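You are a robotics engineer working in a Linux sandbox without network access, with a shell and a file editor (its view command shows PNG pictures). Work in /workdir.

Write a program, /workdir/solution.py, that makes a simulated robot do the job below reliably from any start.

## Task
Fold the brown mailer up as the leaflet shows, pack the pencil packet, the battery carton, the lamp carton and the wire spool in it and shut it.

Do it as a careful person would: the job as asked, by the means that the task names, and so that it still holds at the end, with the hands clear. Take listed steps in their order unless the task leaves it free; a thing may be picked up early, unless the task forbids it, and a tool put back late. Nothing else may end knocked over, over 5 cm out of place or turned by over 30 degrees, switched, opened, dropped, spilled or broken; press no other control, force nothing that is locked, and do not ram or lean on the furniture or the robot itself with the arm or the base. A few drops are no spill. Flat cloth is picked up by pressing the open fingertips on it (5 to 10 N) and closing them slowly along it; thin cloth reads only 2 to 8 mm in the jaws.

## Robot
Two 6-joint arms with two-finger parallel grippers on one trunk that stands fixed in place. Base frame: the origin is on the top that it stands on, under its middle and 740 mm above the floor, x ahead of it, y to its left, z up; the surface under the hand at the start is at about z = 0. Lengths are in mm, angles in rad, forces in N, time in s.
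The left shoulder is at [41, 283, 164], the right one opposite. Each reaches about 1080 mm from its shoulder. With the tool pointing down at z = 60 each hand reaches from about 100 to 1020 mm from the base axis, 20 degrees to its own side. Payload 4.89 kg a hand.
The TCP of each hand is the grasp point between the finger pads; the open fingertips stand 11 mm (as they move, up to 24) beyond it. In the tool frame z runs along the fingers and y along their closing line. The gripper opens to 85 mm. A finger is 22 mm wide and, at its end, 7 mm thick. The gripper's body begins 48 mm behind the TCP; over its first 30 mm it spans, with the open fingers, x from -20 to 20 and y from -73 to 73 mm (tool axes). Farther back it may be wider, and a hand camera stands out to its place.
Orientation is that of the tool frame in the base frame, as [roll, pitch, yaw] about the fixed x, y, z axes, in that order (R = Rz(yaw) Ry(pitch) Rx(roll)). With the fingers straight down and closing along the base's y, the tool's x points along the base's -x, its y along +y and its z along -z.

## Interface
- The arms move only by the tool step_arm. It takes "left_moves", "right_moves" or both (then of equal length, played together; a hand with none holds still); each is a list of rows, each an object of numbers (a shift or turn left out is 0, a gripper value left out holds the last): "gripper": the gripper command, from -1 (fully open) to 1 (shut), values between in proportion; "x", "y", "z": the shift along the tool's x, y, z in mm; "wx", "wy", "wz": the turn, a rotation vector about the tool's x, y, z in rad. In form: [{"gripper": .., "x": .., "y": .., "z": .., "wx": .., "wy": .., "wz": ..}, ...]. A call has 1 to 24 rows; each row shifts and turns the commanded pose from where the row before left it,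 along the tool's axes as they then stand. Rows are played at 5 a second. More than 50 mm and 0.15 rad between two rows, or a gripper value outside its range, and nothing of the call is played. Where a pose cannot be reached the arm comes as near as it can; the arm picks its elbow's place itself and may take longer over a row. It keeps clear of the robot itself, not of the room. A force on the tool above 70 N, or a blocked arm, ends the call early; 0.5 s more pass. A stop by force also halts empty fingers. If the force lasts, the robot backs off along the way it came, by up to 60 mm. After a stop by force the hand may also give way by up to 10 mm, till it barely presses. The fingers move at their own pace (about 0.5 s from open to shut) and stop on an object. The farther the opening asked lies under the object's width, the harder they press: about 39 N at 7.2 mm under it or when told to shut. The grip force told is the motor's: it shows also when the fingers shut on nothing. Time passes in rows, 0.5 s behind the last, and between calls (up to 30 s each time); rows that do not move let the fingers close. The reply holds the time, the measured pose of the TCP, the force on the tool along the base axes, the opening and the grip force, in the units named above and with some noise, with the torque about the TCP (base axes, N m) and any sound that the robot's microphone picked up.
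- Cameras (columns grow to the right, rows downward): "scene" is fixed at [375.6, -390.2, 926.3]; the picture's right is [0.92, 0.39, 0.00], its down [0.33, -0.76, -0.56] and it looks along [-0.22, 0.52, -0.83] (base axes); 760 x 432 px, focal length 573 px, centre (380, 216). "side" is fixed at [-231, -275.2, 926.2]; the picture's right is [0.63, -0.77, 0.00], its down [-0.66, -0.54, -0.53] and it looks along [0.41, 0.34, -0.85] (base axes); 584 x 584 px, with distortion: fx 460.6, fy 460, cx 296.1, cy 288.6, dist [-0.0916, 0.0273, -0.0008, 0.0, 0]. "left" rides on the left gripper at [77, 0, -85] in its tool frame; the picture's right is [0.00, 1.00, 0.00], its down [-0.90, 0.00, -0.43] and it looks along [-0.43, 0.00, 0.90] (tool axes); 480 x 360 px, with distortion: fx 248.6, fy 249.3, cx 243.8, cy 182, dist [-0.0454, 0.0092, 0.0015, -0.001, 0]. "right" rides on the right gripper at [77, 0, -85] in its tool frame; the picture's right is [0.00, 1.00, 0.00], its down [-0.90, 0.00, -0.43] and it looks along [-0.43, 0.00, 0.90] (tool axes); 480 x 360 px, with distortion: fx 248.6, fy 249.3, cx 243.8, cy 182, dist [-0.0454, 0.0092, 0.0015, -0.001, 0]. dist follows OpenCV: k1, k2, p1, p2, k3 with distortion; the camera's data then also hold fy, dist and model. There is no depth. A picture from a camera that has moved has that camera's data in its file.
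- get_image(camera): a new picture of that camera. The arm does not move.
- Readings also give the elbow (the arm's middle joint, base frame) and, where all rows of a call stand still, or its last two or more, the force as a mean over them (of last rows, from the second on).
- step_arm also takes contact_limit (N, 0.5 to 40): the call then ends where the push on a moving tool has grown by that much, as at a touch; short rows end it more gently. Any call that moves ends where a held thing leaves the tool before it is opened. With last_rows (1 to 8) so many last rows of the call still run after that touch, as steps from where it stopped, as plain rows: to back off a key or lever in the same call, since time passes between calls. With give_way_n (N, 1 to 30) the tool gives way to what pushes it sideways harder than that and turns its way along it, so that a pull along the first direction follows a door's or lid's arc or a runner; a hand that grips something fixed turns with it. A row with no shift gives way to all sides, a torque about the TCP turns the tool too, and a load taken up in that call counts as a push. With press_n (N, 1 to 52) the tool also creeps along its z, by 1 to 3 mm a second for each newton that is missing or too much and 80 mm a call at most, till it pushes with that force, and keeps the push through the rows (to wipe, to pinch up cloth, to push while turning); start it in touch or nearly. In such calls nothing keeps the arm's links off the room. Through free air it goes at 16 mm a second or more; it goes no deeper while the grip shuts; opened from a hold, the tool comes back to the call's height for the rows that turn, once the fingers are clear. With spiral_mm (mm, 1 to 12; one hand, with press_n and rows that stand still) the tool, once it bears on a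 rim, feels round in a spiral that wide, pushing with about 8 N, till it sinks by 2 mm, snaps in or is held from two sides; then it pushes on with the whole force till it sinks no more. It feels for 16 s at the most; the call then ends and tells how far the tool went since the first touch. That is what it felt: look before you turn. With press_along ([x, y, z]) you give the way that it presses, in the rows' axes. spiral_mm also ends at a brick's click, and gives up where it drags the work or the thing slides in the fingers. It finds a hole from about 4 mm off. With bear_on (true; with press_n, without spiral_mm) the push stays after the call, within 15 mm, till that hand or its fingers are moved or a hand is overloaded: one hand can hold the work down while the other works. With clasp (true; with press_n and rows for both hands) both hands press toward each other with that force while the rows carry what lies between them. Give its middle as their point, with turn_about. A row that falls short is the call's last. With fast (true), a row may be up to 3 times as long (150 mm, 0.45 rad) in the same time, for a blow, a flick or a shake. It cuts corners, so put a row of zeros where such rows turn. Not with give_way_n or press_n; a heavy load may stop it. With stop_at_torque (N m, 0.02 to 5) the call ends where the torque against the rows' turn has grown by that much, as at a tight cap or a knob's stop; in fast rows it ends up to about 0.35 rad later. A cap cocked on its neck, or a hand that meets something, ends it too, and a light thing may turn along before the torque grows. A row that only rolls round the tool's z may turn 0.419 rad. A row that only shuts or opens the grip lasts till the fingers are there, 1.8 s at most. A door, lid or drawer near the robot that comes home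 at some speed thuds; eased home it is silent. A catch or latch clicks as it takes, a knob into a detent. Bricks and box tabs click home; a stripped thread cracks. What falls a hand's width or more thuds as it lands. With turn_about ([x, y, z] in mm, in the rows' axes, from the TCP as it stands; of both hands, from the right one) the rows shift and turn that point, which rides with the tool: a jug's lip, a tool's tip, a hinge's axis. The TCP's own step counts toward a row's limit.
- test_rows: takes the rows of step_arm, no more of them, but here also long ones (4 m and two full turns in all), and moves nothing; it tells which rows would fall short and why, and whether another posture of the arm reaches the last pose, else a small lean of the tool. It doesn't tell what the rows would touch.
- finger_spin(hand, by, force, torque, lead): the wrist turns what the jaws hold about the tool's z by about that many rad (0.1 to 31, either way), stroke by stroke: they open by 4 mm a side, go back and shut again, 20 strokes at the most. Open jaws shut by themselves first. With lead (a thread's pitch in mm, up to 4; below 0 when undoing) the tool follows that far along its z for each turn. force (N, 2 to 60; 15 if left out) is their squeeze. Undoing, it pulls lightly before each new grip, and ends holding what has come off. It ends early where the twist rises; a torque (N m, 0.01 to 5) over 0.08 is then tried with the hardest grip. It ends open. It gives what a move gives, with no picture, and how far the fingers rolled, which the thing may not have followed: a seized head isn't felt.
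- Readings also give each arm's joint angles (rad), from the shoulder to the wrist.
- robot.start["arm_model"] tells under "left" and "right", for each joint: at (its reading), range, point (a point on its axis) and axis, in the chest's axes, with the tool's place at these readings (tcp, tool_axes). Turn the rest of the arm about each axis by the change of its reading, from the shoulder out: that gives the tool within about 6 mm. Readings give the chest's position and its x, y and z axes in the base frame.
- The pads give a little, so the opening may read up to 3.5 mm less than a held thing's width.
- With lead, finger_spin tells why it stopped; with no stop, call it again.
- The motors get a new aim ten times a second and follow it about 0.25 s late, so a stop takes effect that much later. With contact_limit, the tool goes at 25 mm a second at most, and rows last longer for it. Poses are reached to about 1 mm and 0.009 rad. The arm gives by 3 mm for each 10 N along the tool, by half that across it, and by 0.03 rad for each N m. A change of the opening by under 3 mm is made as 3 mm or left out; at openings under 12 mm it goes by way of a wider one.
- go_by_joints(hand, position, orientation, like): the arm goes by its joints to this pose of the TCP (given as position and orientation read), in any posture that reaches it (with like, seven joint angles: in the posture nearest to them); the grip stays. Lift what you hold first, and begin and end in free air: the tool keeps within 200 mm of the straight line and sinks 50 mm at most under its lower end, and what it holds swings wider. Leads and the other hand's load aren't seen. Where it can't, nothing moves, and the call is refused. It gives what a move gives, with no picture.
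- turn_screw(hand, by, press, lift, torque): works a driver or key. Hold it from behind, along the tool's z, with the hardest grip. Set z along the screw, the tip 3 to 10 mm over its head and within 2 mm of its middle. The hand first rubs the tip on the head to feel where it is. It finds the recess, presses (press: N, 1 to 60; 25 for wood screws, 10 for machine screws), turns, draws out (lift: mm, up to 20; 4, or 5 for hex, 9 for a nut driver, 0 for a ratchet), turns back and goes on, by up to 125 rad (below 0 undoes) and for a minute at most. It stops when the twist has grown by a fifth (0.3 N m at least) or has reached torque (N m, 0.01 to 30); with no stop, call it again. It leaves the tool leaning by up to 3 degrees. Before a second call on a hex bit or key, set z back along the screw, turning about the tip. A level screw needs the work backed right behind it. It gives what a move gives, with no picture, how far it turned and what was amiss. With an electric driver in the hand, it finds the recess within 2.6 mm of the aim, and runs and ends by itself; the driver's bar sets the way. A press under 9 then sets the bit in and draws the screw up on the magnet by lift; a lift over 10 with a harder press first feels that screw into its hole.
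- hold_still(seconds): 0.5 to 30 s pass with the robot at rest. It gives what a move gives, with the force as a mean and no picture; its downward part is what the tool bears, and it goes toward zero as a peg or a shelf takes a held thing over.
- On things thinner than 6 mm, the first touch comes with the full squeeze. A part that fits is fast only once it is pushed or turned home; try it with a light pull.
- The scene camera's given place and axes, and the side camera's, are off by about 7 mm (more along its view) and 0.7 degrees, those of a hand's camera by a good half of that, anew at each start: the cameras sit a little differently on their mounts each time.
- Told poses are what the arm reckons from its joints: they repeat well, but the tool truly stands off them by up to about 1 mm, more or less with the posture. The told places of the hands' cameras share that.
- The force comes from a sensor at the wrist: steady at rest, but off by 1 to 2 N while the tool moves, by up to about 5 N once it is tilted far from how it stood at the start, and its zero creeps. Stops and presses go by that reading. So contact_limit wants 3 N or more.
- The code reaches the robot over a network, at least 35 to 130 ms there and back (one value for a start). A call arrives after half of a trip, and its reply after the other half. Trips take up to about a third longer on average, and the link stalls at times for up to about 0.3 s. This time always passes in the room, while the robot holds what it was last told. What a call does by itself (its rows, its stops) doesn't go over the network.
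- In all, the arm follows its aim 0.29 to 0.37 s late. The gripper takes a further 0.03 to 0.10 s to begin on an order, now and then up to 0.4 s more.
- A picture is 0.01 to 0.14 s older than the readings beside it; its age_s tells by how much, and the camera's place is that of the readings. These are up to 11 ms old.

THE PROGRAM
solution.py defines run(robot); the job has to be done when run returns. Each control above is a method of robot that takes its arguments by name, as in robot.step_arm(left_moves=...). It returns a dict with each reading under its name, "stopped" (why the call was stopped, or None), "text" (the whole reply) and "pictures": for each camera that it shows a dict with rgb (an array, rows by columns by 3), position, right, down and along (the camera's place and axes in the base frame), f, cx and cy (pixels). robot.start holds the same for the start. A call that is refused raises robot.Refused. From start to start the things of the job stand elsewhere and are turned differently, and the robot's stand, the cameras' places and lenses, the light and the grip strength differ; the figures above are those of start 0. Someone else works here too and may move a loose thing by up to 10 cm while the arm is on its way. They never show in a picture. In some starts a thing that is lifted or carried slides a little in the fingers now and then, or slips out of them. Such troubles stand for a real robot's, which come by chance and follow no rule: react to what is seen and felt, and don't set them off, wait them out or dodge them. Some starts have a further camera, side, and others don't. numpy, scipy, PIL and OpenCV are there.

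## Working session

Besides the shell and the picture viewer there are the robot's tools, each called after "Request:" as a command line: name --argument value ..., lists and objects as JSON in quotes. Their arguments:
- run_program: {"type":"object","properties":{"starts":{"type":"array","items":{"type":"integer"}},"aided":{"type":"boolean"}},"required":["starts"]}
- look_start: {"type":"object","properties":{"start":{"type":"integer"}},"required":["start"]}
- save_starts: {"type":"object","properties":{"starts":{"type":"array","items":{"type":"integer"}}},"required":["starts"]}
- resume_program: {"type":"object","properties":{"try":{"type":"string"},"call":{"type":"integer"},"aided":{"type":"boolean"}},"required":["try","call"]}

Start 0 reads:
clock: 0.0
left_position: [515.9, 220.8, 303.9]
left_orientation: [3.141, 0.0, -3.14]
left_force: [0.0, 0.0, 0.0]
left_ft_torque: [0.0, 0.0, 0.0]
left_gripper_width: 85.2
left_finger_force: 0.1
left_joint angles: [0.14, -0.024, 0.0, 1.705, 1.679, 1.571, 0.14]
left_elbow: [48.8, 414.9, 589.1]
right_position: [534.7, -167.5, 301.0]
right_orientation: [3.141, -0.002, -3.14]
right_force: [0.0, 0.0, 0.0]
right_ft_torque: [0.0, 0.0, 0.0]
right_gripper_width: 85.2
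right_finger_force: 0.1
right_joint angles: [0.237, 0.075, 0.0, 1.611, 1.684, 1.571, 0.236]
right_elbow: [89.0, -405.9, 588.2]
chest position: [0.1, -0.2, 164.0]
chest axes: [[1.0, 0.0, 0.0], [0.0, 1.0, 0.0], [0.0, 0.0, 1.0]]
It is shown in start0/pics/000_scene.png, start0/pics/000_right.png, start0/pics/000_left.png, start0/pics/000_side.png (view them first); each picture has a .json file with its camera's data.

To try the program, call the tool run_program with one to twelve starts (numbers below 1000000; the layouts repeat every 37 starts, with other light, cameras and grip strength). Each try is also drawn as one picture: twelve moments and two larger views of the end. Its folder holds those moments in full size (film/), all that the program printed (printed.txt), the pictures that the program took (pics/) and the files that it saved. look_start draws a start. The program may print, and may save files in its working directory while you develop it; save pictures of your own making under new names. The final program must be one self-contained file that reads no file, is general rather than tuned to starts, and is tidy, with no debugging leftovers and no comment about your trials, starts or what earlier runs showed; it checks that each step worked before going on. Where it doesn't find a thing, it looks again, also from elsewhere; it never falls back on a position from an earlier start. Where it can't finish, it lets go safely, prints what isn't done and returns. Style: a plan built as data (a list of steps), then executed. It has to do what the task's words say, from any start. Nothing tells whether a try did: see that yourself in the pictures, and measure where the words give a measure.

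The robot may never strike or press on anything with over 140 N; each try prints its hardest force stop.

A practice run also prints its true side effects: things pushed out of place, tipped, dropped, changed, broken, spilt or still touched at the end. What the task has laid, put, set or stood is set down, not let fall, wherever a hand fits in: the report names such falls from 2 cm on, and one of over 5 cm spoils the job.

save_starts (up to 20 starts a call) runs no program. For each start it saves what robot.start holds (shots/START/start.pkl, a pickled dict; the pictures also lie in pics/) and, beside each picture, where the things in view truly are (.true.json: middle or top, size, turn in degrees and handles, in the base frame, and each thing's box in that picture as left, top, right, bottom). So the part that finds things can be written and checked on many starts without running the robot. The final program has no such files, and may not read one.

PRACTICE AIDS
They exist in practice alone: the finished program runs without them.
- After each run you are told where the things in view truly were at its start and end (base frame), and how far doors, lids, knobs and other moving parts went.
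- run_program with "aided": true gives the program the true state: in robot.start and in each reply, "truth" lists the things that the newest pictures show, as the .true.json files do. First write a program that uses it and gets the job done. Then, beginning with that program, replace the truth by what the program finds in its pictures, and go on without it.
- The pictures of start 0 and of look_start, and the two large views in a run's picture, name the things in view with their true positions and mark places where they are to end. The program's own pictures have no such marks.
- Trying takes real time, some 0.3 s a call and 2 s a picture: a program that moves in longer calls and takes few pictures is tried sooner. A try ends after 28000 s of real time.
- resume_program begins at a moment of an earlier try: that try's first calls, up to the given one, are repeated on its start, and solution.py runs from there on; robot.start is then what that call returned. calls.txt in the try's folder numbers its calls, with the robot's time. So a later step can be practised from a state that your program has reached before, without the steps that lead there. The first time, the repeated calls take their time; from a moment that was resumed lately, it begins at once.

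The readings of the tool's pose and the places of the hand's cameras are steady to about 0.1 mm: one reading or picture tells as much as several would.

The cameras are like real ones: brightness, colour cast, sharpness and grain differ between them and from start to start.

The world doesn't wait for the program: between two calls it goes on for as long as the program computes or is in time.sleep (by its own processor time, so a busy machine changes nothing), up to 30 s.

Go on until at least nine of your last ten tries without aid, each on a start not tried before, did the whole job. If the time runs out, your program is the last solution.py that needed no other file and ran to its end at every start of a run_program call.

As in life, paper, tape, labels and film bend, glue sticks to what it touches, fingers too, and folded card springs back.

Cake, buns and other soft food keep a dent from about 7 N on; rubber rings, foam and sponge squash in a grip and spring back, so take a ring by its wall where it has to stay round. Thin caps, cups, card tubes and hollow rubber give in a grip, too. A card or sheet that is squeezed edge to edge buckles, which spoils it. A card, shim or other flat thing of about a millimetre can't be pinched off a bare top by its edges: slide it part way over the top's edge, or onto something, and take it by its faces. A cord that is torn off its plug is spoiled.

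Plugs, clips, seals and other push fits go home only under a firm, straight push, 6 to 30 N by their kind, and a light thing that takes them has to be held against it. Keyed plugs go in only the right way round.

```bash
cd /workdir; ls -laR . | head -50; cat start0/pics/*.json; nproc; free -g; python3 -V
```

```text
.:
total 16
drwxr-xr-x  4 agent agent 4096 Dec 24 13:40 .
drwxr-xr-x 22 root  root  4096 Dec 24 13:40 ..
drwxr-xr-x  2 agent agent 4096 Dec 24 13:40 pics
drwxr-xr-x  3 agent agent 4096 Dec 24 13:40 start0

./pics:
total 8
drwxr-xr-x 2 agent agent 4096 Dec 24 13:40 .
drwxr-xr-x 4 agent agent 4096 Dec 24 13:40 ..

./start0:
total 12
drwxr-xr-x 3 agent agent 4096 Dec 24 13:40 .
drwxr-xr-x 4 agent agent 4096 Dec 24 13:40 ..
drwxr-xr-x 2 agent agent 4096 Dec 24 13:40 pics

./start0/pics:
total 1440
drwxr-xr-x 2 agent agent   4096 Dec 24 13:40 .
drwxr-xr-x 3 agent agent   4096 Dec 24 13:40 ..
-rw-r--r-- 1 agent agent    270 Jan  1  1970 000_left.json
-rw-r--r-- 1 agent agent 258090 Jan  1  1970 000_left.png
-rw-r--r-- 1 agent agent    271 Jan  1  1970 000_right.json
-rw-r--r-- 1 agent agent 211883 Jan  1  1970 000_right.png
-rw-r--r-- 1 agent agent    194 Jan  1  1970 000_scene.json
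-rw-r--r-- 1 agent agent 480754 Jan  1  1970 000_scene.png
-rw-r--r-- 1 agent agent    273 Jan  1  1970 000_side.json
-rw-r--r-- 1 agent agent 488294 Jan  1  1970 000_side.png
{"position": [439.7, 220.1, 387.6], "right": [-0.0016, 1.0, 0.0007], "down": [0.9034, 0.0012, 0.4287], "along": [0.4287, 0.0012, -0.9034], "f": 248.6, "cx": 243.8, "cy": 182.0, "fy": 249.3, "dist": [-0.0454, 0.0092, 0.0015, -0.001, 0], "model": "radial", "age_s": 0.054}{"position": [457.2, -168.1, 385.0], "right": [-0.0026, 1.0, 0.0006], "down": [0.9037, 0.0021, 0.4281], "along": [0.4281, 0.0017, -0.9037], "f": 248.6, "cx": 243.8, "cy": 182.0, "fy": 249.3, "dist": [-0.0454, 0.0092, 0.0015, -0.001, 0], "model": "radial", "age_s": 0.039}{"position": [375.6, -390.2, 926.3], "right": [0.919, 0.3943, 0.0], "down": [0.3255, -0.7585, -0.5645], "along": [-0.2226, 0.5188, -0.8254], "f": 572.6, "cx": 380.0, "cy": 216.0, "age_s": 0.042}{"position": [-231.0, -275.2, 926.2], "right": [0.6342, -0.7732, 0.0], "down": [-0.6551, -0.5373, -0.5312], "along": [0.4107, 0.3369, -0.8473], "f": 460.6, "cx": 296.1, "cy": 288.6, "fy": 460.0, "dist": [-0.0916, 0.0273, -0.0008, 0.0, 0], "model": "radial", "age_s": 0.056}2
               total        used        free      shared  buff/cache   available
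Mem:               3           0           3           0           0           3
Swap:              0           0           0
Python 3.13.15
```

View /workdir/start0/pics/000_scene.png

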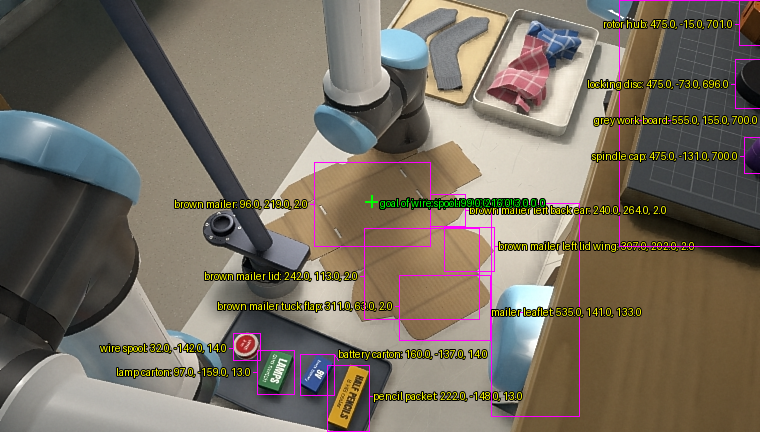

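View /workdir/start0/pics/000_right.png

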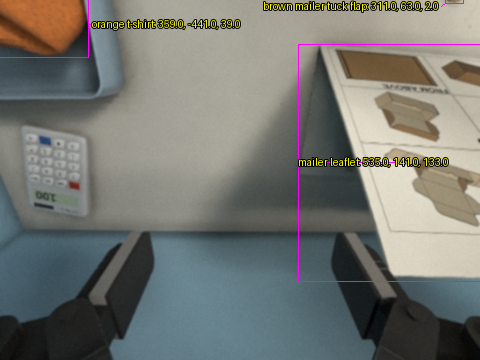

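View /workdir/start0/pics/000_left.png

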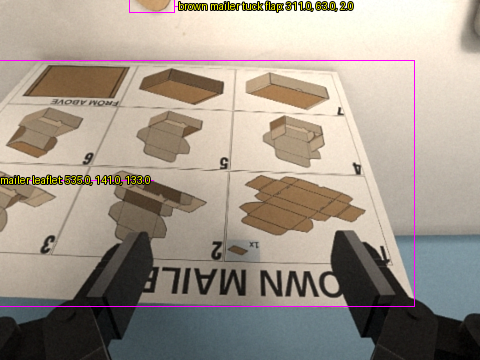

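View /workdir/start0/pics/000_side.png

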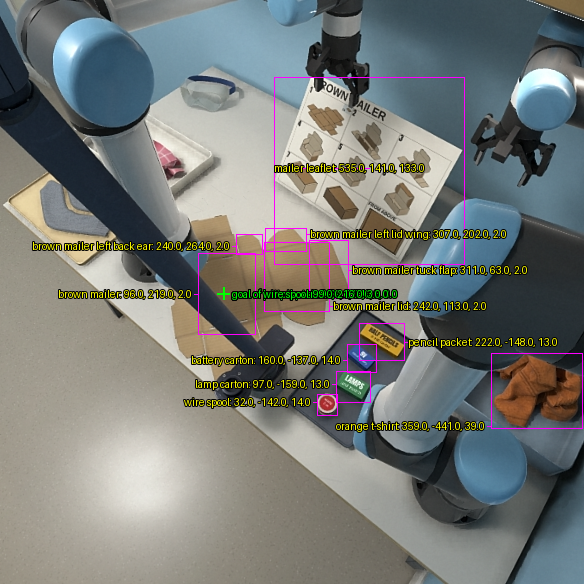

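Request:
save_starts --starts '[0,1,2,3,4,5,6,7,8,9,10,11,12,13,14,15,16,17,18,19]'

```text
shots/0: start.pkl, pics/000_scene.true.json, pics/000_right.true.json, pics/000_left.true.json, pics/000_side.true.json
shots/1: start.pkl, pics/000_scene.true.json, pics/000_right.true.json, pics/000_left.true.json, pics/000_side.true.json
shots/2: start.pkl, pics/000_scene.true.json, pics/000_right.true.json, pics/000_left.true.json, pics/000_side.true.json
shots/3: start.pkl, pics/000_scene.true.json, pics/000_right.true.json, pics/000_left.true.json, pics/000_side.true.json
shots/4: start.pkl, pics/000_scene.true.json, pics/000_right.true.json, pics/000_left.true.json, pics/000_side.true.json
shots/5: start.pkl, pics/000_scene.true.json, pics/000_right.true.json, pics/000_left.true.json, pics/000_side.true.json
shots/6: start.pkl, pics/000_scene.true.json, pics/000_right.true.json, pics/000_left.true.json, pics/000_side.true.json
shots/7: start.pkl, pics/000_scene.true.json, pics/000_right.true.json, pics/000_left.true.json, pics/000_side.true.json
shots/8: start.pkl, pics/000_scene.true.json, pics/000_right.true.json, pics/000_left.true.json, pics/000_side.true.json
shots/9: start.pkl, pics/000_scene.true.json, pics/000_right.true.json, pics/000_left.true.json, pics/000_side.true.json
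shots/10: start.pkl, pics/000_scene.true.json, pics/000_right.true.json, pics/000_left.true.json, pics/000_side.true.json
shots/11: start.pkl, pics/000_scene.true.json, pics/000_right.true.json, pics/000_left.true.json, pics/000_side.true.json
shots/12: start.pkl, pics/000_scene.true.json, pics/000_right.true.json, pics/000_left.true.json, pics/000_side.true.json
shots/13: start.pkl, pics/000_scene.true.json, pics/000_right.true.json, pics/000_left.true.json, pics/000_side.true.json
shots/14: start.pkl, pics/000_scene.true.json, pics/000_right.true.json, pics/000_left.true.json, pics/000_side.true.json
shots/15: start.pkl, pics/000_scene.true.json, pics/000_right.true.json, pics/000_left.true.json, pics/000_side.true.json
shots/16: start.pkl, pics/000_scene.true.json, pics/000_right.true.json, pics/000_left.true.json, pics/000_side.true.json
shots/17: start.pkl, pics/000_scene.true.json, pics/000_right.true.json, pics/000_left.true.json, pics/000_side.true.json
shots/18: start.pkl, pics/000_scene.true.json, pics/000_right.true.json, pics/000_left.true.json, pics/000_side.true.json
shots/19: start.pkl, pics/000_scene.true.json, pics/000_right.true.json, pics/000_left.true.json, pics/000_side.true.json
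```

```bash
cd /workdir; ls -R shots/0 | head -30; cat shots/0/pics/*scene.true.json; python3 -c "
import pickle
d=pickle.load(open('shots/0/start.pkl','rb'))
for k,v in d.items():
    if k!='pictures': print(k,':',v)
for k,v in d['pictures'].items(): print(k,{a:(b if a!='rgb' else b.shape) for a,b in v.items()})
"; pip list 2>/dev/null
```

```text
shots/0:
pics
start.pkl

shots/0/pics:
000_left.json
000_left.png
000_left.true.json
000_right.json
000_right.png
000_right.true.json
000_scene.json
000_scene.png
000_scene.true.json
000_side.json
000_side.png
000_side.true.json
{"time_s": 0.0, "things": [{"name": "brown mailer", "centre": [96.0, 219.0, 2.0], "size": [196.0, 118.0, 3.0], "yaw": -126.0, "tilt": 0, "foot_top_z": [0.0, 3.0], "box": [314, 162, 430, 246]}, {"name": "pencil packet", "centre": [222.0, -148.0, 13.0], "size": [94.0, 32.0, 17.0], "yaw": -87.0, "tilt": 0, "foot_top_z": [4.0, 21.0], "box": [327, 365, 369, 431]}, {"name": "brown mailer inside", "top": [99.0, 216.0, 3.0], "size": [152.0, 91.0], "yaw": -126.0}, {"name": "battery carton", "centre": [160.0, -137.0, 14.0], "size": [53.0, 30.0, 19.0], "yaw": -95.0, "tilt": 0, "foot_top_z": [4.0, 23.0], "box": [300, 354, 334, 395]}, {"name": "lamp carton", "centre": [97.0, -159.0, 13.0], "size": [60.0, 36.0, 18.0], "yaw": -84.0, "tilt": 0, "foot_top_z": [4.0, 22.0], "box": [257, 350, 294, 394]}, {"name": "wire spool", "centre": [32.0, -142.0, 14.0], "size": [40.0, 40.0, 19.0], "yaw": -90.0, "tilt": 0, "foot_top_z": [4.0, 23.0], "box": [233, 333, 260, 360]}, {"name": "mailer leaflet", "centre": [535.0, 141.0, 133.0], "size": [420.0, 193.0, 265.0], "yaw": -93.0, "tilt": 0, "foot_top_z": [0.0, 265.0], "box": [491, 203, 579, 416]}, {"name": "brown mailer left lid wing", "centre": [307.0, 202.0, 2.0], "handles": [[330.0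, 214.0, 2.0]], "moves": "turns", "axis": [0.81, -0.59, 0.0], "pivot": [291.0, 185.0, 2.0], "now": 0.0, "shut_open": [90.0, 0.0], "box": [444, 227, 494, 271]}, {"name": "grey work board", "centre": [555.0, 155.0, 700.0], "size": [660.0, 280.0, 39.0], "yaw": -90.0, "tilt": 0, "foot_top_z": [680.0, 719.0], "box": [619, 0, 760, 246]}, {"name": "brown mailer tuck flap", "centre": [311.0, 63.0, 2.0], "handles": [[327.0, 52.0, 2.0]], "moves": "turns", "axis": [-0.59, -0.81, 0.0], "pivot": [288.0, 80.0, 2.0], "now": -0.0, "shut_open": [90.0, 0.0], "box": [399, 275, 490, 340]}, {"name": "spindle cap", "centre": [475.0, -131.0, 700.0], "size": [16.0, 16.0, 15.0], "yaw": 90.0, "tilt": 0, "foot_top_z": [692.0, 707.0], "box": [744, 137, 760, 173]}, {"name": "locking disc", "centre": [475.0, -73.0, 696.0], "size": [34.0, 34.0, 8.0], "yaw": -90.0, "tilt": 0, "foot_top_z": [692.0, 700.0], "box": [735, 59, 760, 108]}, {"name": "brown mailer left back ear", "centre": [240.0, 264.0, 2.0], "handles": [[248.0, 284.0, 2.0]], "moves": "turns", "axis": [0.81, -0.59, 0.0], "pivot": [226.0, 242.0, 2.0], "now": 0.0, "shut_open": [90.0, 0.0], "box": [430, 194, 465, 226]}, {"name": "orange t-shirt", "centre": [359.0, -441.0, 39.0], "corners": [[235.0, -452.0, 7.0], [329.0, -556.0, 7.0], [445.0, -390.0, 63.0], [361.0, -344.0, 35.0]], "top_z": 106.0, "own_corners": [[419.0, -417.0, 5.0], [368.0, -464.0, 5.0], [251.0, -431.0, 5.0], [334.0, -402.0, 5.0]], "lies_open": 0.17, "neck": [343.0, -419.0, 80.0]}, {"name": "brown mailer lid", "centre": [242.0, 113.0, 2.0], "moves": "turns", "axis": [-0.59, -0.81, 0.0], "pivot": [195.0, 147.0, 2.0], "now": -0.0, "shut_open": [90.0, 0.0], "box": [364, 228, 479, 319]}, {"name": "rotor hub", "centre": [475.0, -15.0, 701.0], "size": [36.0, 36.0, 17.0], "yaw": -90.0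, "tilt": 0, "foot_top_z": [692.0, 709.0], "box": [739, 0, 760, 45]}]}stopped : None
text : clock: 0.0
left_position: [515.9, 220.8, 303.9]
left_orientation: [3.141, 0.0, -3.14]
left_force: [0.0, 0.0, 0.0]
left_ft_torque: [0.0, 0.0, 0.0]
left_gripper_width: 85.2
left_finger_force: 0.1
left_joint angles: [0.14, -0.024, 0.0, 1.705, 1.679, 1.571, 0.14]
left_elbow: [48.8, 414.9, 589.1]
right_position: [534.7, -167.5, 301.0]
right_orientation: [3.141, -0.002, -3.14]
right_force: [0.0, 0.0, 0.0]
right_ft_torque: [0.0, 0.0, 0.0]
right_gripper_width: 85.2
right_finger_force: 0.1
right_joint angles: [0.237, 0.075, 0.0, 1.611, 1.684, 1.571, 0.236]
right_elbow: [89.0, -405.9, 588.2]
chest position: [0.1, -0.2, 164.0]
chest axes: [[1.0, 0.0, 0.0], [0.0, 1.0, 0.0], [0.0, 0.0, 1.0]]
clock : 0.0
left_position : [515.9, 220.8, 303.9]
left_orientation : [3.141, 0.0, -3.14]
left_force : [0.0, 0.0, 0.0]
left_ft_torque : [0.0, 0.0, 0.0]
left_gripper_width : 85.2
left_finger_force : 0.1
left_joint angles : [0.14, -0.024, 0.0, 1.705, 1.679, 1.571, 0.14]
left_elbow : [48.8, 414.9, 589.1]
right_position : [534.7, -167.5, 301.0]
right_orientation : [3.141, -0.002, -3.14]
right_force : [0.0, 0.0, 0.0]
right_ft_torque : [0.0, 0.0, 0.0]
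right_gripper_width : 85.2
right_finger_force : 0.1
right_joint angles : [0.237, 0.075, 0.0, 1.611, 1.684, 1.571, 0.236]
right_elbow : [89.0, -405.9, 588.2]
chest position : [0.1, -0.2, 164.0]
chest axes : [[1.0, 0.0, 0.0], [0.0, 1.0, 0.0], [0.0, 0.0, 1.0]]
arm_model : {'left': {'at': [0.1391, -0.02443, 0.0, 1.70466, 1.6797, 1.57062, 0.14015], 'range': [[-2.96706, 2.96706], [-1.65806, 1.95477], [0.0, 0.0], [0.03491, 2.86234], [-1.15192, 4.76475], [-2.96706, 2.96706], [-3.05433, 3.05433]], 'point': [[60.0, 420.0, 0.0], [40.9, 283.3, 0.0], [40.9, 283.3, 0.0], [48.7, 414.5, 424.9], [434.6, 360.5, 382.1], [417.0, 234.7, 382.1], [516.0, 220.9, 282.1]], 'axis': [[0.0, 0.0, -1.0], [0.1386, 0.9903, 0.0], [0.0, 0.0, 0.0], [0.1386, 0.9903, 0.0], [-0.1386, -0.9903, 0.0], [0.9903, -0.1386, -0.0005], [0.0006, 0.0, 1.0]], 'slides': [False, False, False, False, False, False, False], 'tcp': [515.9, 220.9, 140.0], 'tool_axes': [[-1.0, -0.0011, 0.0006], [-0.0011, 1.0, 0.0], [-0.0006, 0.0, -1.0]]}, 'right': {'at': [0.23667, 0.07435, 0.0, 1.61129, 1.68407, 1.5708, 0.23475], 'range': [[-2.96706, 2.96706], [-1.65806, 1.95477], [0.0, 0.0], [0.03491, 2.86234], [-1.15192, 4.76475], [-2.96706, 2.96706], [-3.05433, 3.05433]], 'point': [[60.0, -420.0, 0.0], [27.6, -285.8, 0.0], [27.6, -285.8, 0.0], [89.0, -405.8, 423.9], [467.6, -314.5, 379.0], [437.8, -191.0, 379.0], [534.9, -167.6, 278.8]], 'axis': [[0.0, 0.0, 1.0], [-0.2345, 0.9721, 0.0], [0.0, 0.0, 0.0], [-0.2345, 0.9721, 0.0], [0.2345, -0.9721, 0.0], [-0.9721, -0.2345, 0.0015], [-0.0014, -0.0004, -1.0]], 'slides': [False, False, False, False, False, False, False], 'tcp': [534.7, -167.7, 136.8], 'tool_axes': [[-1.0, -0.0019, 0.0014], [-0.0019, 1.0, -0.0004], [-0.0014, -0.0004, -1.0]]}}
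scene {'position': array([ 375.6, -390.2,  926.3]), 'right': array([0.919 , 0.3943, 0.    ]), 'down': array([ 0.3255, -0.7585, -0.5645]), 'along': array([-0.2226,  0.5188, -0.8254]), 'f': 572.6, 'cx': 380.0, 'cy': 216.0, 'age_s': 0.042, 'rgb': (432, 760, 3)}
right {'position': array([ 457.2, -168.1,  385. ]), 'right': array([-2.6e-03,  1.0e+00,  6.0e-04]), 'down': array([0.9037, 0.0021, 0.4281]), 'along': array([ 0.4281,  0.0017, -0.9037]), 'f': 248.6, 'cx': 243.8, 'cy': 182.0, 'fy': 249.3, 'dist': array([-0.0454,  0.0092,  0.0015, -0.001 ,  0.    ]), 'model': 'radial', 'age_s': 0.039, 'rgb': (360, 480, 3)}
left {'position': array([439.7, 220.1, 387.6]), 'right': array([-1.6e-03,  1.0e+00,  7.0e-04]), 'down': array([0.9034, 0.0012, 0.4287]), 'along': array([ 0.4287,  0.0012, -0.9034]), 'f': 248.6, 'cx': 243.8, 'cy': 182.0, 'fy': 249.3, 'dist': array([-0.0454,  0.0092,  0.0015, -0.001 ,  0.    ]), 'model': 'radial', 'age_s': 0.054, 'rgb': (360, 480, 3)}
side {'position': array([-231. , -275.2,  926.2]), 'right': array([ 0.6342, -0.7732,  0.    ]), 'down': array([-0.6551, -0.5373, -0.5312]), 'along': array([ 0.4107,  0.3369, -0.8473]), 'f': 460.6, 'cx': 296.1, 'cy': 288.6, 'fy': 460.0, 'dist': array([-0.0916,  0.0273, -0.0008,  0.    ,  0.    ]), 'model': 'radial', 'age_s': 0.056, 'rgb': (584, 584, 3)}
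```

```bash
cd /workdir; python3 -c "
import json,glob
for s in range(20):
    T={}
    for f in glob.glob(f'shots/{s}/pics/*.true.json'):
        for t in json.load(open(f))['things']: T[t['name']]=t
    print('---',s, [f.split('/')[-1] for f in glob.glob(f'shots/{s}/pics/*.png')])
    for n in ['brown mailer','brown mailer inside','pencil packet','battery carton','lamp carton','wire spool','mailer leaflet']:
        t=T.get(n)
        if t: print('  ',n,t.get('centre',t.get('top')),t['size'],t['yaw'])
    print('   others',[n for n in T if n not in ['brown mailer','brown mailer inside','pencil packet','battery carton','lamp carton','wire spool','mailer leaflet']])
"
python3 -c "import scipy,cv2,PIL,numpy;print(scipy.__version__,cv2.__version__,numpy.__version__)"; python3 -c "import matplotlib; print('mpl')"; python3 -c "import mujoco"; which gcc g++ cc
```

```text
--- 0 ['000_scene.png', '000_left.png', '000_right.png', '000_side.png']
   brown mailer [96.0, 219.0, 2.0] [196.0, 118.0, 3.0] -126.0
   brown mailer inside [99.0, 216.0, 3.0] [152.0, 91.0] -126.0
   pencil packet [222.0, -148.0, 13.0] [94.0, 32.0, 17.0] -87.0
   battery carton [160.0, -137.0, 14.0] [53.0, 30.0, 19.0] -95.0
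   lamp carton [97.0, -159.0, 13.0] [60.0, 36.0, 18.0] -84.0
   wire spool [32.0, -142.0, 14.0] [40.0, 40.0, 19.0] -90.0
   mailer leaflet [535.0, 141.0, 133.0] [420.0, 193.0, 265.0] -93.0
   others ['brown mailer left lid wing', 'grey work board', 'brown mailer tuck flap', 'spindle cap', 'locking disc', 'brown mailer left back ear', 'orange t-shirt', 'brown mailer lid', 'rotor hub']
--- 1 ['000_scene.png', '000_left.png', '000_right.png', '000_side.png']
   brown mailer [79.0, 240.0, 2.0] [196.0, 118.0, 3.0] -80.0
   brown mailer inside [83.0, 241.0, 3.0] [152.0, 91.0] -80.0
   pencil packet [220.0, -180.0, 13.0] [94.0, 32.0, 17.0] -87.0
   battery carton [158.0, -168.0, 14.0] [53.0, 30.0, 19.0] -95.0
   lamp carton [95.0, -191.0, 13.0] [60.0, 36.0, 18.0] -84.0
   wire spool [30.0, -173.0, 14.0] [40.0, 40.0, 19.0] -90.0
   mailer leaflet [534.0, 112.0, 133.0] [420.0, 193.0, 265.0] -86.0
   others ['calculator', 'orange t-shirt', 'brown mailer tuck flap', 'shirt tub']
--- 2 ['000_scene.png', '000_left.png', '000_right.png', '000_side.png']
   brown mailer [158.0, 210.0, 2.0] [196.0, 118.0, 3.0] -99.0
   brown mailer inside [162.0, 209.0, 3.0] [152.0, 91.0] -99.0
   pencil packet [211.0, -168.0, 13.0] [94.0, 32.0, 17.0] -87.0
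   battery carton [149.0, -156.0, 14.0] [53.0, 30.0, 19.0] -95.0
   lamp carton [86.0, -178.0, 13.0] [60.0, 36.0, 18.0] -84.0
   wire spool [21.0, -159.0, 14.0] [40.0, 40.0, 19.0] -90.0
   mailer leaflet [551.0, 135.0, 133.0] [420.0, 193.0, 265.0] -109.0
   others ['brown mailer tuck flap', 'brown mailer lid', 'brown mailer left lid wing', 'brown mailer right lid wing', 'calculator', 'brown mailer back wall', 'brown mailer left back ear', 'brown mailer right back ear', 'orange t-shirt']
--- 3 ['000_scene.png', '000_left.png', '000_right.png', '000_side.png']
   brown mailer [104.0, 230.0, 2.0] [196.0, 118.0, 3.0] -104.0
   brown mailer inside [108.0, 229.0, 3.0] [152.0, 91.0] -104.0
   pencil packet [215.0, -165.0, 13.0] [94.0, 32.0, 17.0] -87.0
   battery carton [153.0, -153.0, 14.0] [53.0, 30.0, 19.0] -95.0
   lamp carton [90.0, -175.0, 13.0] [60.0, 36.0, 18.0] -84.0
   wire spool [25.0, -157.0, 14.0] [40.0, 40.0, 19.0] -90.0
   mailer leaflet [594.0, 143.0, 133.0] [420.0, 193.0, 265.0] -99.0
   others ['brown mailer tuck flap', 'brown mailer left lid wing', 'locking disc', 'brown mailer lid', 'rotor hub', 'brown mailer left back ear', 'brown mailer back wall', 'brown mailer right lid wing']
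--- 4 ['000_scene.png', '000_left.png', '000_right.png', '000_side.png']
   brown mailer [49.0, 176.0, 2.0] [196.0, 118.0, 3.0] -128.0
   brown mailer inside [52.0, 174.0, 3.0] [152.0, 91.0] -128.0
   pencil packet [215.0, -165.0, 13.0] [94.0, 32.0, 17.0] -87.0
   battery carton [153.0, -153.0, 14.0] [53.0, 30.0, 19.0] -95.0
   lamp carton [90.0, -175.0, 13.0] [60.0, 36.0, 18.0] -84.0
   wire spool [25.0, -157.0, 14.0] [40.0, 40.0, 19.0] -90.0
   mailer leaflet [619.0, 70.0, 133.0] [420.0, 193.0, 265.0] -91.0
   others ['orange t-shirt', 'calculator', 'shirt tub', 'grey work board', 'tower base', 'small generator', 'brown mailer left lid wing', 'rotor hub', 'brown mailer tuck flap']
--- 5 ['000_scene.png', '000_left.png', '000_right.png', '000_side.png']
   brown mailer [92.0, 197.0, 2.0] [196.0, 118.0, 3.0] -116.0
   brown mailer inside [95.0, 195.0, 3.0] [152.0, 91.0] -116.0
   pencil packet [227.0, -154.0, 13.0] [94.0, 32.0, 17.0] -87.0
   battery carton [165.0, -142.0, 14.0] [53.0, 30.0, 19.0] -95.0
   lamp carton [102.0, -164.0, 13.0] [60.0, 36.0, 18.0] -84.0
   wire spool [37.0, -146.0, 14.0] [40.0, 40.0, 19.0] -90.0
   mailer leaflet [536.0, 100.0, 133.0] [420.0, 193.0, 265.0] -81.0
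   others ['orange t-shirt', 'calculator', 'brown mailer tuck flap', 'brown mailer left lid wing', 'shirt tub', 'brown mailer lid']
--- 6 ['000_scene.png', '000_left.png', '000_right.png', '000_side.png']
   brown mailer [85.0, 191.0, 2.0] [196.0, 118.0, 3.0] -104.0
   brown mailer inside [89.0, 190.0, 3.0] [152.0, 91.0] -104.0
   pencil packet [226.0, -149.0, 13.0] [94.0, 32.0, 17.0] -86.0
   battery carton [164.0, -138.0, 14.0] [53.0, 30.0, 19.0] -94.0
   lamp carton [101.0, -161.0, 13.0] [60.0, 36.0, 18.0] -83.0
   wire spool [36.0, -144.0, 14.0] [40.0, 40.0, 19.0] -89.0
   mailer leaflet [541.0, 78.0, 133.0] [420.0, 193.0, 265.0] -79.0
   others ['calculator', 'orange t-shirt', 'brown mailer tuck flap', 'shirt tub', 'brown mailer left lid wing', 'brown mailer lid']
--- 7 ['000_scene.png', '000_left.png', '000_right.png', '000_side.png']
   brown mailer [95.0, 180.0, 2.0] [196.0, 118.0, 3.0] -89.0
   brown mailer inside [99.0, 180.0, 3.0] [152.0, 91.0] -89.0
   pencil packet [232.0, -182.0, 13.0] [94.0, 32.0, 17.0] -86.0
   battery carton [169.0, -171.0, 14.0] [53.0, 30.0, 19.0] -94.0
   lamp carton [107.0, -194.0, 13.0] [60.0, 36.0, 18.0] -83.0
   wire spool [41.0, -177.0, 14.0] [40.0, 40.0, 19.0] -89.0
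   mailer leaflet [561.0, 144.0, 133.0] [420.0, 193.0, 265.0] -84.0
   others ['orange t-shirt', 'grey work board', 'calculator', 'shirt tub', 'brown mailer tuck flap', 'brown mailer right lid wing', 'brown mailer lid']
--- 8 ['000_scene.png', '000_left.png', '000_right.png', '000_side.png']
   brown mailer [142.0, 238.0, 2.0] [196.0, 118.0, 3.0] -119.0
   brown mailer inside [146.0, 236.0, 3.0] [152.0, 91.0] -119.0
   pencil packet [210.0, -182.0, 13.0] [94.0, 32.0, 17.0] -87.0
   battery carton [148.0, -170.0, 14.0] [53.0, 30.0, 19.0] -95.0
   lamp carton [85.0, -191.0, 13.0] [60.0, 36.0, 18.0] -84.0
   wire spool [20.0, -173.0, 14.0] [40.0, 40.0, 19.0] -90.0
   mailer leaflet [589.0, 145.0, 133.0] [420.0, 193.0, 265.0] -88.0
   others ['calculator', 'brown mailer left lid wing', 'orange t-shirt', 'brown mailer tuck flap', 'brown mailer left back ear', 'brown mailer lid', 'shirt tub', 'brown mailer back wall', 'brown mailer left inner wall']
--- 9 ['000_scene.png', '000_left.png', '000_right.png', '000_side.png']
   brown mailer [110.0, 180.0, 2.0] [196.0, 118.0, 3.0] -78.0
   brown mailer inside [113.0, 181.0, 3.0] [152.0, 91.0] -78.0
   pencil packet [215.0, -165.0, 13.0] [94.0, 32.0, 17.0] -87.0
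   battery carton [153.0, -153.0, 14.0] [53.0, 30.0, 19.0] -95.0
   lamp carton [90.0, -175.0, 13.0] [60.0, 36.0, 18.0] -84.0
   wire spool [25.0, -157.0, 14.0] [40.0, 40.0, 19.0] -90.0
   mailer leaflet [554.0, 84.0, 133.0] [420.0, 193.0, 265.0] -107.0
   others ['calculator', 'brown mailer tuck flap', 'brown mailer right lid wing', 'orange t-shirt', 'brown mailer lid', 'shirt tub', 'brown mailer right back ear']
--- 10 ['000_scene.png', '000_left.png', '000_right.png', '000_side.png']
   brown mailer [122.0, 227.0, 2.0] [196.0, 118.0, 3.0] -87.0
   brown mailer inside [126.0, 227.0, 3.0] [152.0, 91.0] -87.0
   pencil packet [224.0, -162.0, 13.0] [94.0, 32.0, 17.0] -87.0
   battery carton [162.0, -150.0, 14.0] [53.0, 30.0, 19.0] -95.0
   lamp carton [99.0, -172.0, 13.0] [60.0, 36.0, 18.0] -84.0
   wire spool [34.0, -154.0, 14.0] [40.0, 40.0, 19.0] -90.0
   mailer leaflet [539.0, 115.0, 133.0] [420.0, 193.0, 265.0] -109.0
   others ['brown mailer tuck flap', 'orange t-shirt', 'calculator', 'brown mailer lid', 'brown mailer left lid wing', 'brown mailer right lid wing', 'shirt tub']
--- 11 ['000_scene.png', '000_left.png', '000_right.png', '000_side.png']
   brown mailer [124.0, 176.0, 2.0] [196.0, 118.0, 3.0] -77.0
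   brown mailer inside [128.0, 177.0, 3.0] [152.0, 91.0] -77.0
   pencil packet [217.0, -166.0, 13.0] [94.0, 32.0, 17.0] -87.0
   battery carton [155.0, -154.0, 14.0] [53.0, 30.0, 19.0] -95.0
   lamp carton [92.0, -176.0, 13.0] [60.0, 36.0, 18.0] -84.0
   wire spool [27.0, -158.0, 14.0] [40.0, 40.0, 19.0] -90.0
   mailer leaflet [562.0, 111.0, 133.0] [420.0, 193.0, 265.0] -105.0
   others ['calculator', 'brown mailer tuck flap', 'orange t-shirt', 'brown mailer right lid wing', 'brown mailer lid', 'shirt tub', 'brown mailer left lid wing']
--- 12 ['000_scene.png', '000_left.png', '000_right.png', '000_side.png']
   brown mailer [83.0, 228.0, 2.0] [196.0, 118.0, 3.0] -81.0
   brown mailer inside [87.0, 229.0, 3.0] [152.0, 91.0] -81.0
   pencil packet [224.0, -159.0, 13.0] [94.0, 32.0, 17.0] -86.0
   battery carton [162.0, -148.0, 14.0] [53.0, 30.0, 19.0] -94.0
   lamp carton [99.0, -171.0, 13.0] [60.0, 36.0, 18.0] -83.0
   wire spool [34.0, -153.0, 14.0] [40.0, 40.0, 19.0] -89.0
   mailer leaflet [588.0, 203.0, 133.0] [420.0, 193.0, 265.0] -82.0
   others ['brown mailer tuck flap', 'orange t-shirt']
--- 13 ['000_scene.png', '000_left.png', '000_right.png', '000_side.png']
   brown mailer [145.0, 161.0, 2.0] [196.0, 118.0, 3.0] -119.0
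   brown mailer inside [149.0, 159.0, 3.0] [152.0, 91.0] -119.0
   pencil packet [207.0, -150.0, 13.0] [94.0, 32.0, 17.0] -88.0
   battery carton [145.0, -136.0, 14.0] [53.0, 30.0, 19.0] -96.0
   lamp carton [82.0, -157.0, 13.0] [60.0, 36.0, 18.0] -85.0
   wire spool [17.0, -138.0, 14.0] [40.0, 40.0, 19.0] -91.0
   mailer leaflet [622.0, 78.0, 133.0] [420.0, 193.0, 265.0] -91.0
   others ['brown mailer left lid wing', 'brown mailer tuck flap', 'orange t-shirt', 'brown mailer left back ear', 'spindle cap', 'brown mailer lid', 'locking disc', 'shirt tub', 'calculator']
--- 14 ['000_scene.png', '000_left.png', '000_right.png', '000_side.png']
   brown mailer [93.0, 203.0, 2.0] [196.0, 118.0, 3.0] -107.0
   brown mailer inside [97.0, 202.0, 3.0] [152.0, 91.0] -107.0
   pencil packet [212.0, -174.0, 13.0] [94.0, 32.0, 17.0] -88.0
   battery carton [150.0, -161.0, 14.0] [53.0, 30.0, 19.0] -96.0
   lamp carton [86.0, -182.0, 13.0] [60.0, 36.0, 18.0] -85.0
   wire spool [22.0, -164.0, 14.0] [40.0, 40.0, 19.0] -91.0
   mailer leaflet [535.0, 103.0, 133.0] [420.0, 193.0, 265.0] -91.0
   others ['calculator', 'grey work board', 'brown mailer tuck flap', 'orange t-shirt', 'brown mailer left lid wing', 'shirt tub']
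--- 15 ['000_scene.png', '000_left.png', '000_right.png', '000_side.png']
   brown mailer [50.0, 188.0, 2.0] [196.0, 118.0, 3.0] -80.0
   brown mailer inside [54.0, 189.0, 3.0] [152.0, 91.0] -80.0
   pencil packet [210.0, -141.0, 13.0] [94.0, 32.0, 17.0] -88.0
   battery carton [148.0, -128.0, 14.0] [53.0, 30.0, 19.0] -96.0
   lamp carton [85.0, -149.0, 13.0] [60.0, 36.0, 18.0] -85.0
   wire spool [20.0, -131.0, 14.0] [40.0, 40.0, 19.0] -91.0
   mailer leaflet [572.0, 107.0, 133.0] [420.0, 193.0, 265.0] -77.0
   others ['calculator', 'orange t-shirt', 'wind scoop']
--- 16 ['000_scene.png', '000_left.png', '000_right.png', '000_side.png']
   brown mailer [134.0, 161.0, 2.0] [196.0, 118.0, 3.0] -113.0
   brown mailer inside [137.0, 160.0, 3.0] [152.0, 91.0] -113.0
   pencil packet [215.0, -167.0, 13.0] [94.0, 32.0, 17.0] -87.0
   battery carton [153.0, -154.0, 14.0] [53.0, 30.0, 19.0] -95.0
   lamp carton [90.0, -176.0, 13.0] [60.0, 36.0, 18.0] -84.0
   wire spool [25.0, -157.0, 14.0] [40.0, 40.0, 19.0] -90.0
   mailer leaflet [593.0, 49.0, 133.0] [420.0, 193.0, 265.0] -99.0
   others ['orange t-shirt', 'shirt tub', 'brown mailer tuck flap', 'brown mailer left lid wing', 'calculator', 'brown mailer lid', 'brown mailer left back ear', 'brown mailer back wall', 'brown mailer right lid wing']
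--- 17 ['000_scene.png', '000_left.png', '000_right.png', '000_side.png']
   brown mailer [55.0, 222.0, 2.0] [196.0, 118.0, 3.0] -103.0
   brown mailer inside [59.0, 221.0, 3.0] [152.0, 91.0] -103.0
   pencil packet [208.0, -143.0, 13.0] [94.0, 32.0, 17.0] -88.0
   battery carton [146.0, -130.0, 14.0] [53.0, 30.0, 19.0] -96.0
   lamp carton [83.0, -151.0, 13.0] [60.0, 36.0, 18.0] -85.0
   wire spool [18.0, -132.0, 14.0] [40.0, 40.0, 19.0] -91.0
   mailer leaflet [529.0, 82.0, 133.0] [420.0, 193.0, 265.0] -92.0
   others ['locking disc', 'rotor hub', 'safety goggles', 'grey work board']
--- 18 ['000_scene.png', '000_left.png', '000_right.png', '000_side.png']
   brown mailer [55.0, 196.0, 2.0] [196.0, 118.0, 3.0] -116.0
   pencil packet [215.0, -165.0, 13.0] [94.0, 32.0, 17.0] -87.0
   battery carton [153.0, -153.0, 14.0] [53.0, 30.0, 19.0] -95.0
   lamp carton [90.0, -175.0, 13.0] [60.0, 36.0, 18.0] -84.0
   wire spool [25.0, -157.0, 14.0] [40.0, 40.0, 19.0] -90.0
   mailer leaflet [574.0, 112.0, 133.0] [420.0, 193.0, 265.0] -97.0
   others ['brown mailer left lid wing', 'brown mailer tuck flap', 'brown mailer lid', 'orange t-shirt', 'calculator', 'brown mailer left back ear', 'shirt tub']
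--- 19 ['000_scene.png', '000_left.png', '000_right.png', '000_side.png']
   brown mailer [119.0, 160.0, 2.0] [196.0, 118.0, 3.0] -73.0
   brown mailer inside [123.0, 161.0, 3.0] [152.0, 91.0] -73.0
   pencil packet [215.0, -165.0, 13.0] [94.0, 32.0, 17.0] -87.0
   battery carton [153.0, -153.0, 14.0] [53.0, 30.0, 19.0] -95.0
   lamp carton [90.0, -175.0, 13.0] [60.0, 36.0, 18.0] -84.0
   wire spool [25.0, -157.0, 14.0] [40.0, 40.0, 19.0] -90.0
   mailer leaflet [579.0, 161.0, 133.0] [420.0, 193.0, 265.0] -95.0
   others ['orange t-shirt', 'calculator', 'shirt tub', 'brown mailer tuck flap', 'brown mailer right lid wing', 'grey work board', 'brown mailer lid']
1.16.1 4.12.0 2.3.5Traceback (most recent call last):
  File "<string>", line 1, in <module>
    import matplotlib; print('mpl')
    ^^^^^^^^^^^^^^^^^
ModuleNotFoundError: No module named 'matplotlib'
which: no gcc in (/usr/local/sbin:/usr/local/bin:/usr/sbin:/usr/bin:/sbin:/bin)
which: no g++ in (/usr/local/sbin:/usr/local/bin:/usr/sbin:/usr/bin:/sbin:/bin)
which: no cc in (/usr/local/sbin:/usr/local/bin:/usr/sbin:/usr/bin:/sbin:/bin)
```

```bash
cd /workdir; mkdir -p tmp; python3 -c "
import pickle,numpy as np,cv2
ims=[]
for s in range(20):
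    d=pickle.load(open(f'shots/{s}/start.pkl','rb'))
    im=d['pictures']['scene']['rgb']
    print(s,im.shape,d['pictures']['scene']['position'],d['pictures']['scene']['f'], d['chest position'], d['arm_model']['left']['point'][0], d['left_position'], d['right_position'])
    im=cv2.resize(im,(760,432)).copy(); cv2.putText(im,str(s),(10,30),0,1,(255,0,0),2)
    ims.append(im)
for k in range(0,20,6):
    sub=ims[k:k+6]
    while len(sub)<6: sub.append(np.zeros_like(ims[0]))
    M=np.vstack([np.hstack(sub[i:i+2]) for i in (0,2,4)])
    cv2.imwrite(f'tmp/sc{k}.png',M[:,:,::-1])
"
```

```text
0 (432, 760, 3) [ 375.6 -390.2  926.3] 572.6 [0.1, -0.2, 164.0] [60.0, 420.0, 0.0] [515.9, 220.8, 303.9] [534.7, -167.5, 301.0]
1 (432, 760, 3) [ 559.7 1371.4  377.5] 593.5 [-0.1, 0.2, 163.9] [60.0, 420.0, 0.0] [644.3, 275.7, 238.9] [582.7, -265.9, 281.8]
2 (432, 760, 3) [-322.8 -316.6  974.5] 509.6 [-0.0, 0.0, 164.0] [60.0, 420.0, 0.0] [539.0, 155.7, 262.5] [633.7, -312.4, 333.5]
3 (432, 760, 3) [ -35.3  -67.5 1070.9] 378.9 [-0.1, -0.2, 163.9] [60.0, 420.0, 0.0] [539.6, 306.7, 249.6] [543.5, -139.6, 338.2]
4 (432, 760, 3) [296.2 878.7 629.5] 593.5 [0.1, -0.0, 164.1] [60.0, 420.0, 0.0] [547.2, 125.7, 304.3] [537.0, -302.8, 240.2]
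5 (432, 760, 3) [ 410.9  800.3 1268.7] 593.5 [0.0, 0.1, 164.0] [60.0, 420.0, 0.0] [537.5, 159.5, 309.2] [546.9, -289.3, 328.1]
6 (432, 760, 3) [ -98.1 -150.4 1116.3] 363.9 [-0.1, -0.1, 164.0] [60.0, 420.0, 0.0] [572.2, 179.2, 317.2] [567.9, -327.9, 315.6]
7 (432, 760, 3) [  36.1 -106.1 1130.6] 363.3 [0.0, -0.1, 163.9] [60.0, 420.0, 0.0] [548.5, 118.9, 338.8] [509.0, -351.7, 321.4]
8 (432, 760, 3) [-238.5 -347.8  961.6] 391.0 [-0.0, -0.0, 163.9] [60.0, 420.0, 0.0] [494.9, 264.9, 328.8] [593.0, -257.4, 274.3]
9 (432, 760, 3) [-549.6 -400.6  687.1] 593.5 [0.0, -0.2, 164.1] [60.0, 420.0, 0.0] [551.4, 103.1, 283.7] [671.8, -337.9, 257.2]
10 (432, 760, 3) [-955.  -396.1  362.1] 593.5 [-0.0, 0.1, 163.8] [60.0, 420.0, 0.0] [538.3, 300.5, 335.6] [543.2, -140.6, 235.4]
11 (432, 760, 3) [-247.6 -463.2  975. ] 565.0 [-0.1, -0.0, 164.0] [60.0, 420.0, 0.0] [530.9, 182.3, 336.6] [687.5, -383.1, 259.9]
12 (432, 760, 3) [-107.3   14.2  827.7] 351.2 [-0.1, 0.0, 164.0] [60.0, 420.0, 0.0] [677.6, 274.0, 247.4] [544.5, -132.6, 308.1]
13 (432, 760, 3) [238.6 867.1 666.2] 547.7 [-0.0, 0.0, 164.0] [60.0, 420.0, 0.0] [554.1, 226.7, 274.7] [505.6, -242.9, 328.8]
14 (432, 760, 3) [-106.    -7.1  827.6] 302.9 [0.0, 0.1, 163.9] [60.0, 420.0, 0.0] [593.9, 195.1, 305.1] [679.6, -341.1, 258.1]
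15 (432, 760, 3) [9.0000e-01 1.5000e+00 1.1629e+03] 349.5 [0.2, -0.1, 164.0] [60.0, 420.0, 0.0] [689.3, 367.9, 259.2] [664.2, -287.3, 300.3]
16 (432, 760, 3) [325.1 766.5 699.1] 593.5 [0.1, 0.0, 163.7] [60.0, 420.0, 0.0] [535.4, 168.2, 240.9] [454.7, -329.4, 234.8]
17 (432, 760, 3) [-97.    3.  833.7] 293.9 [-0.1, 0.0, 163.9] [60.0, 420.0, 0.0] [645.1, 470.7, 317.7] [546.9, -124.7, 335.5]
18 (432, 760, 3) [-242.2 -412.5  913.8] 518.1 [0.1, -0.2, 164.0] [60.0, 420.0, 0.0] [516.6, 218.8, 235.7] [553.7, -248.0, 335.8]
19 (432, 760, 3) [ 1.0000e+00 -5.9400e+01  1.1166e+03] 352.4 [-0.0, -0.1, 164.1] [60.0, 420.0, 0.0] [588.5, 169.9, 282.1] [520.5, -353.6, 290.7]
```

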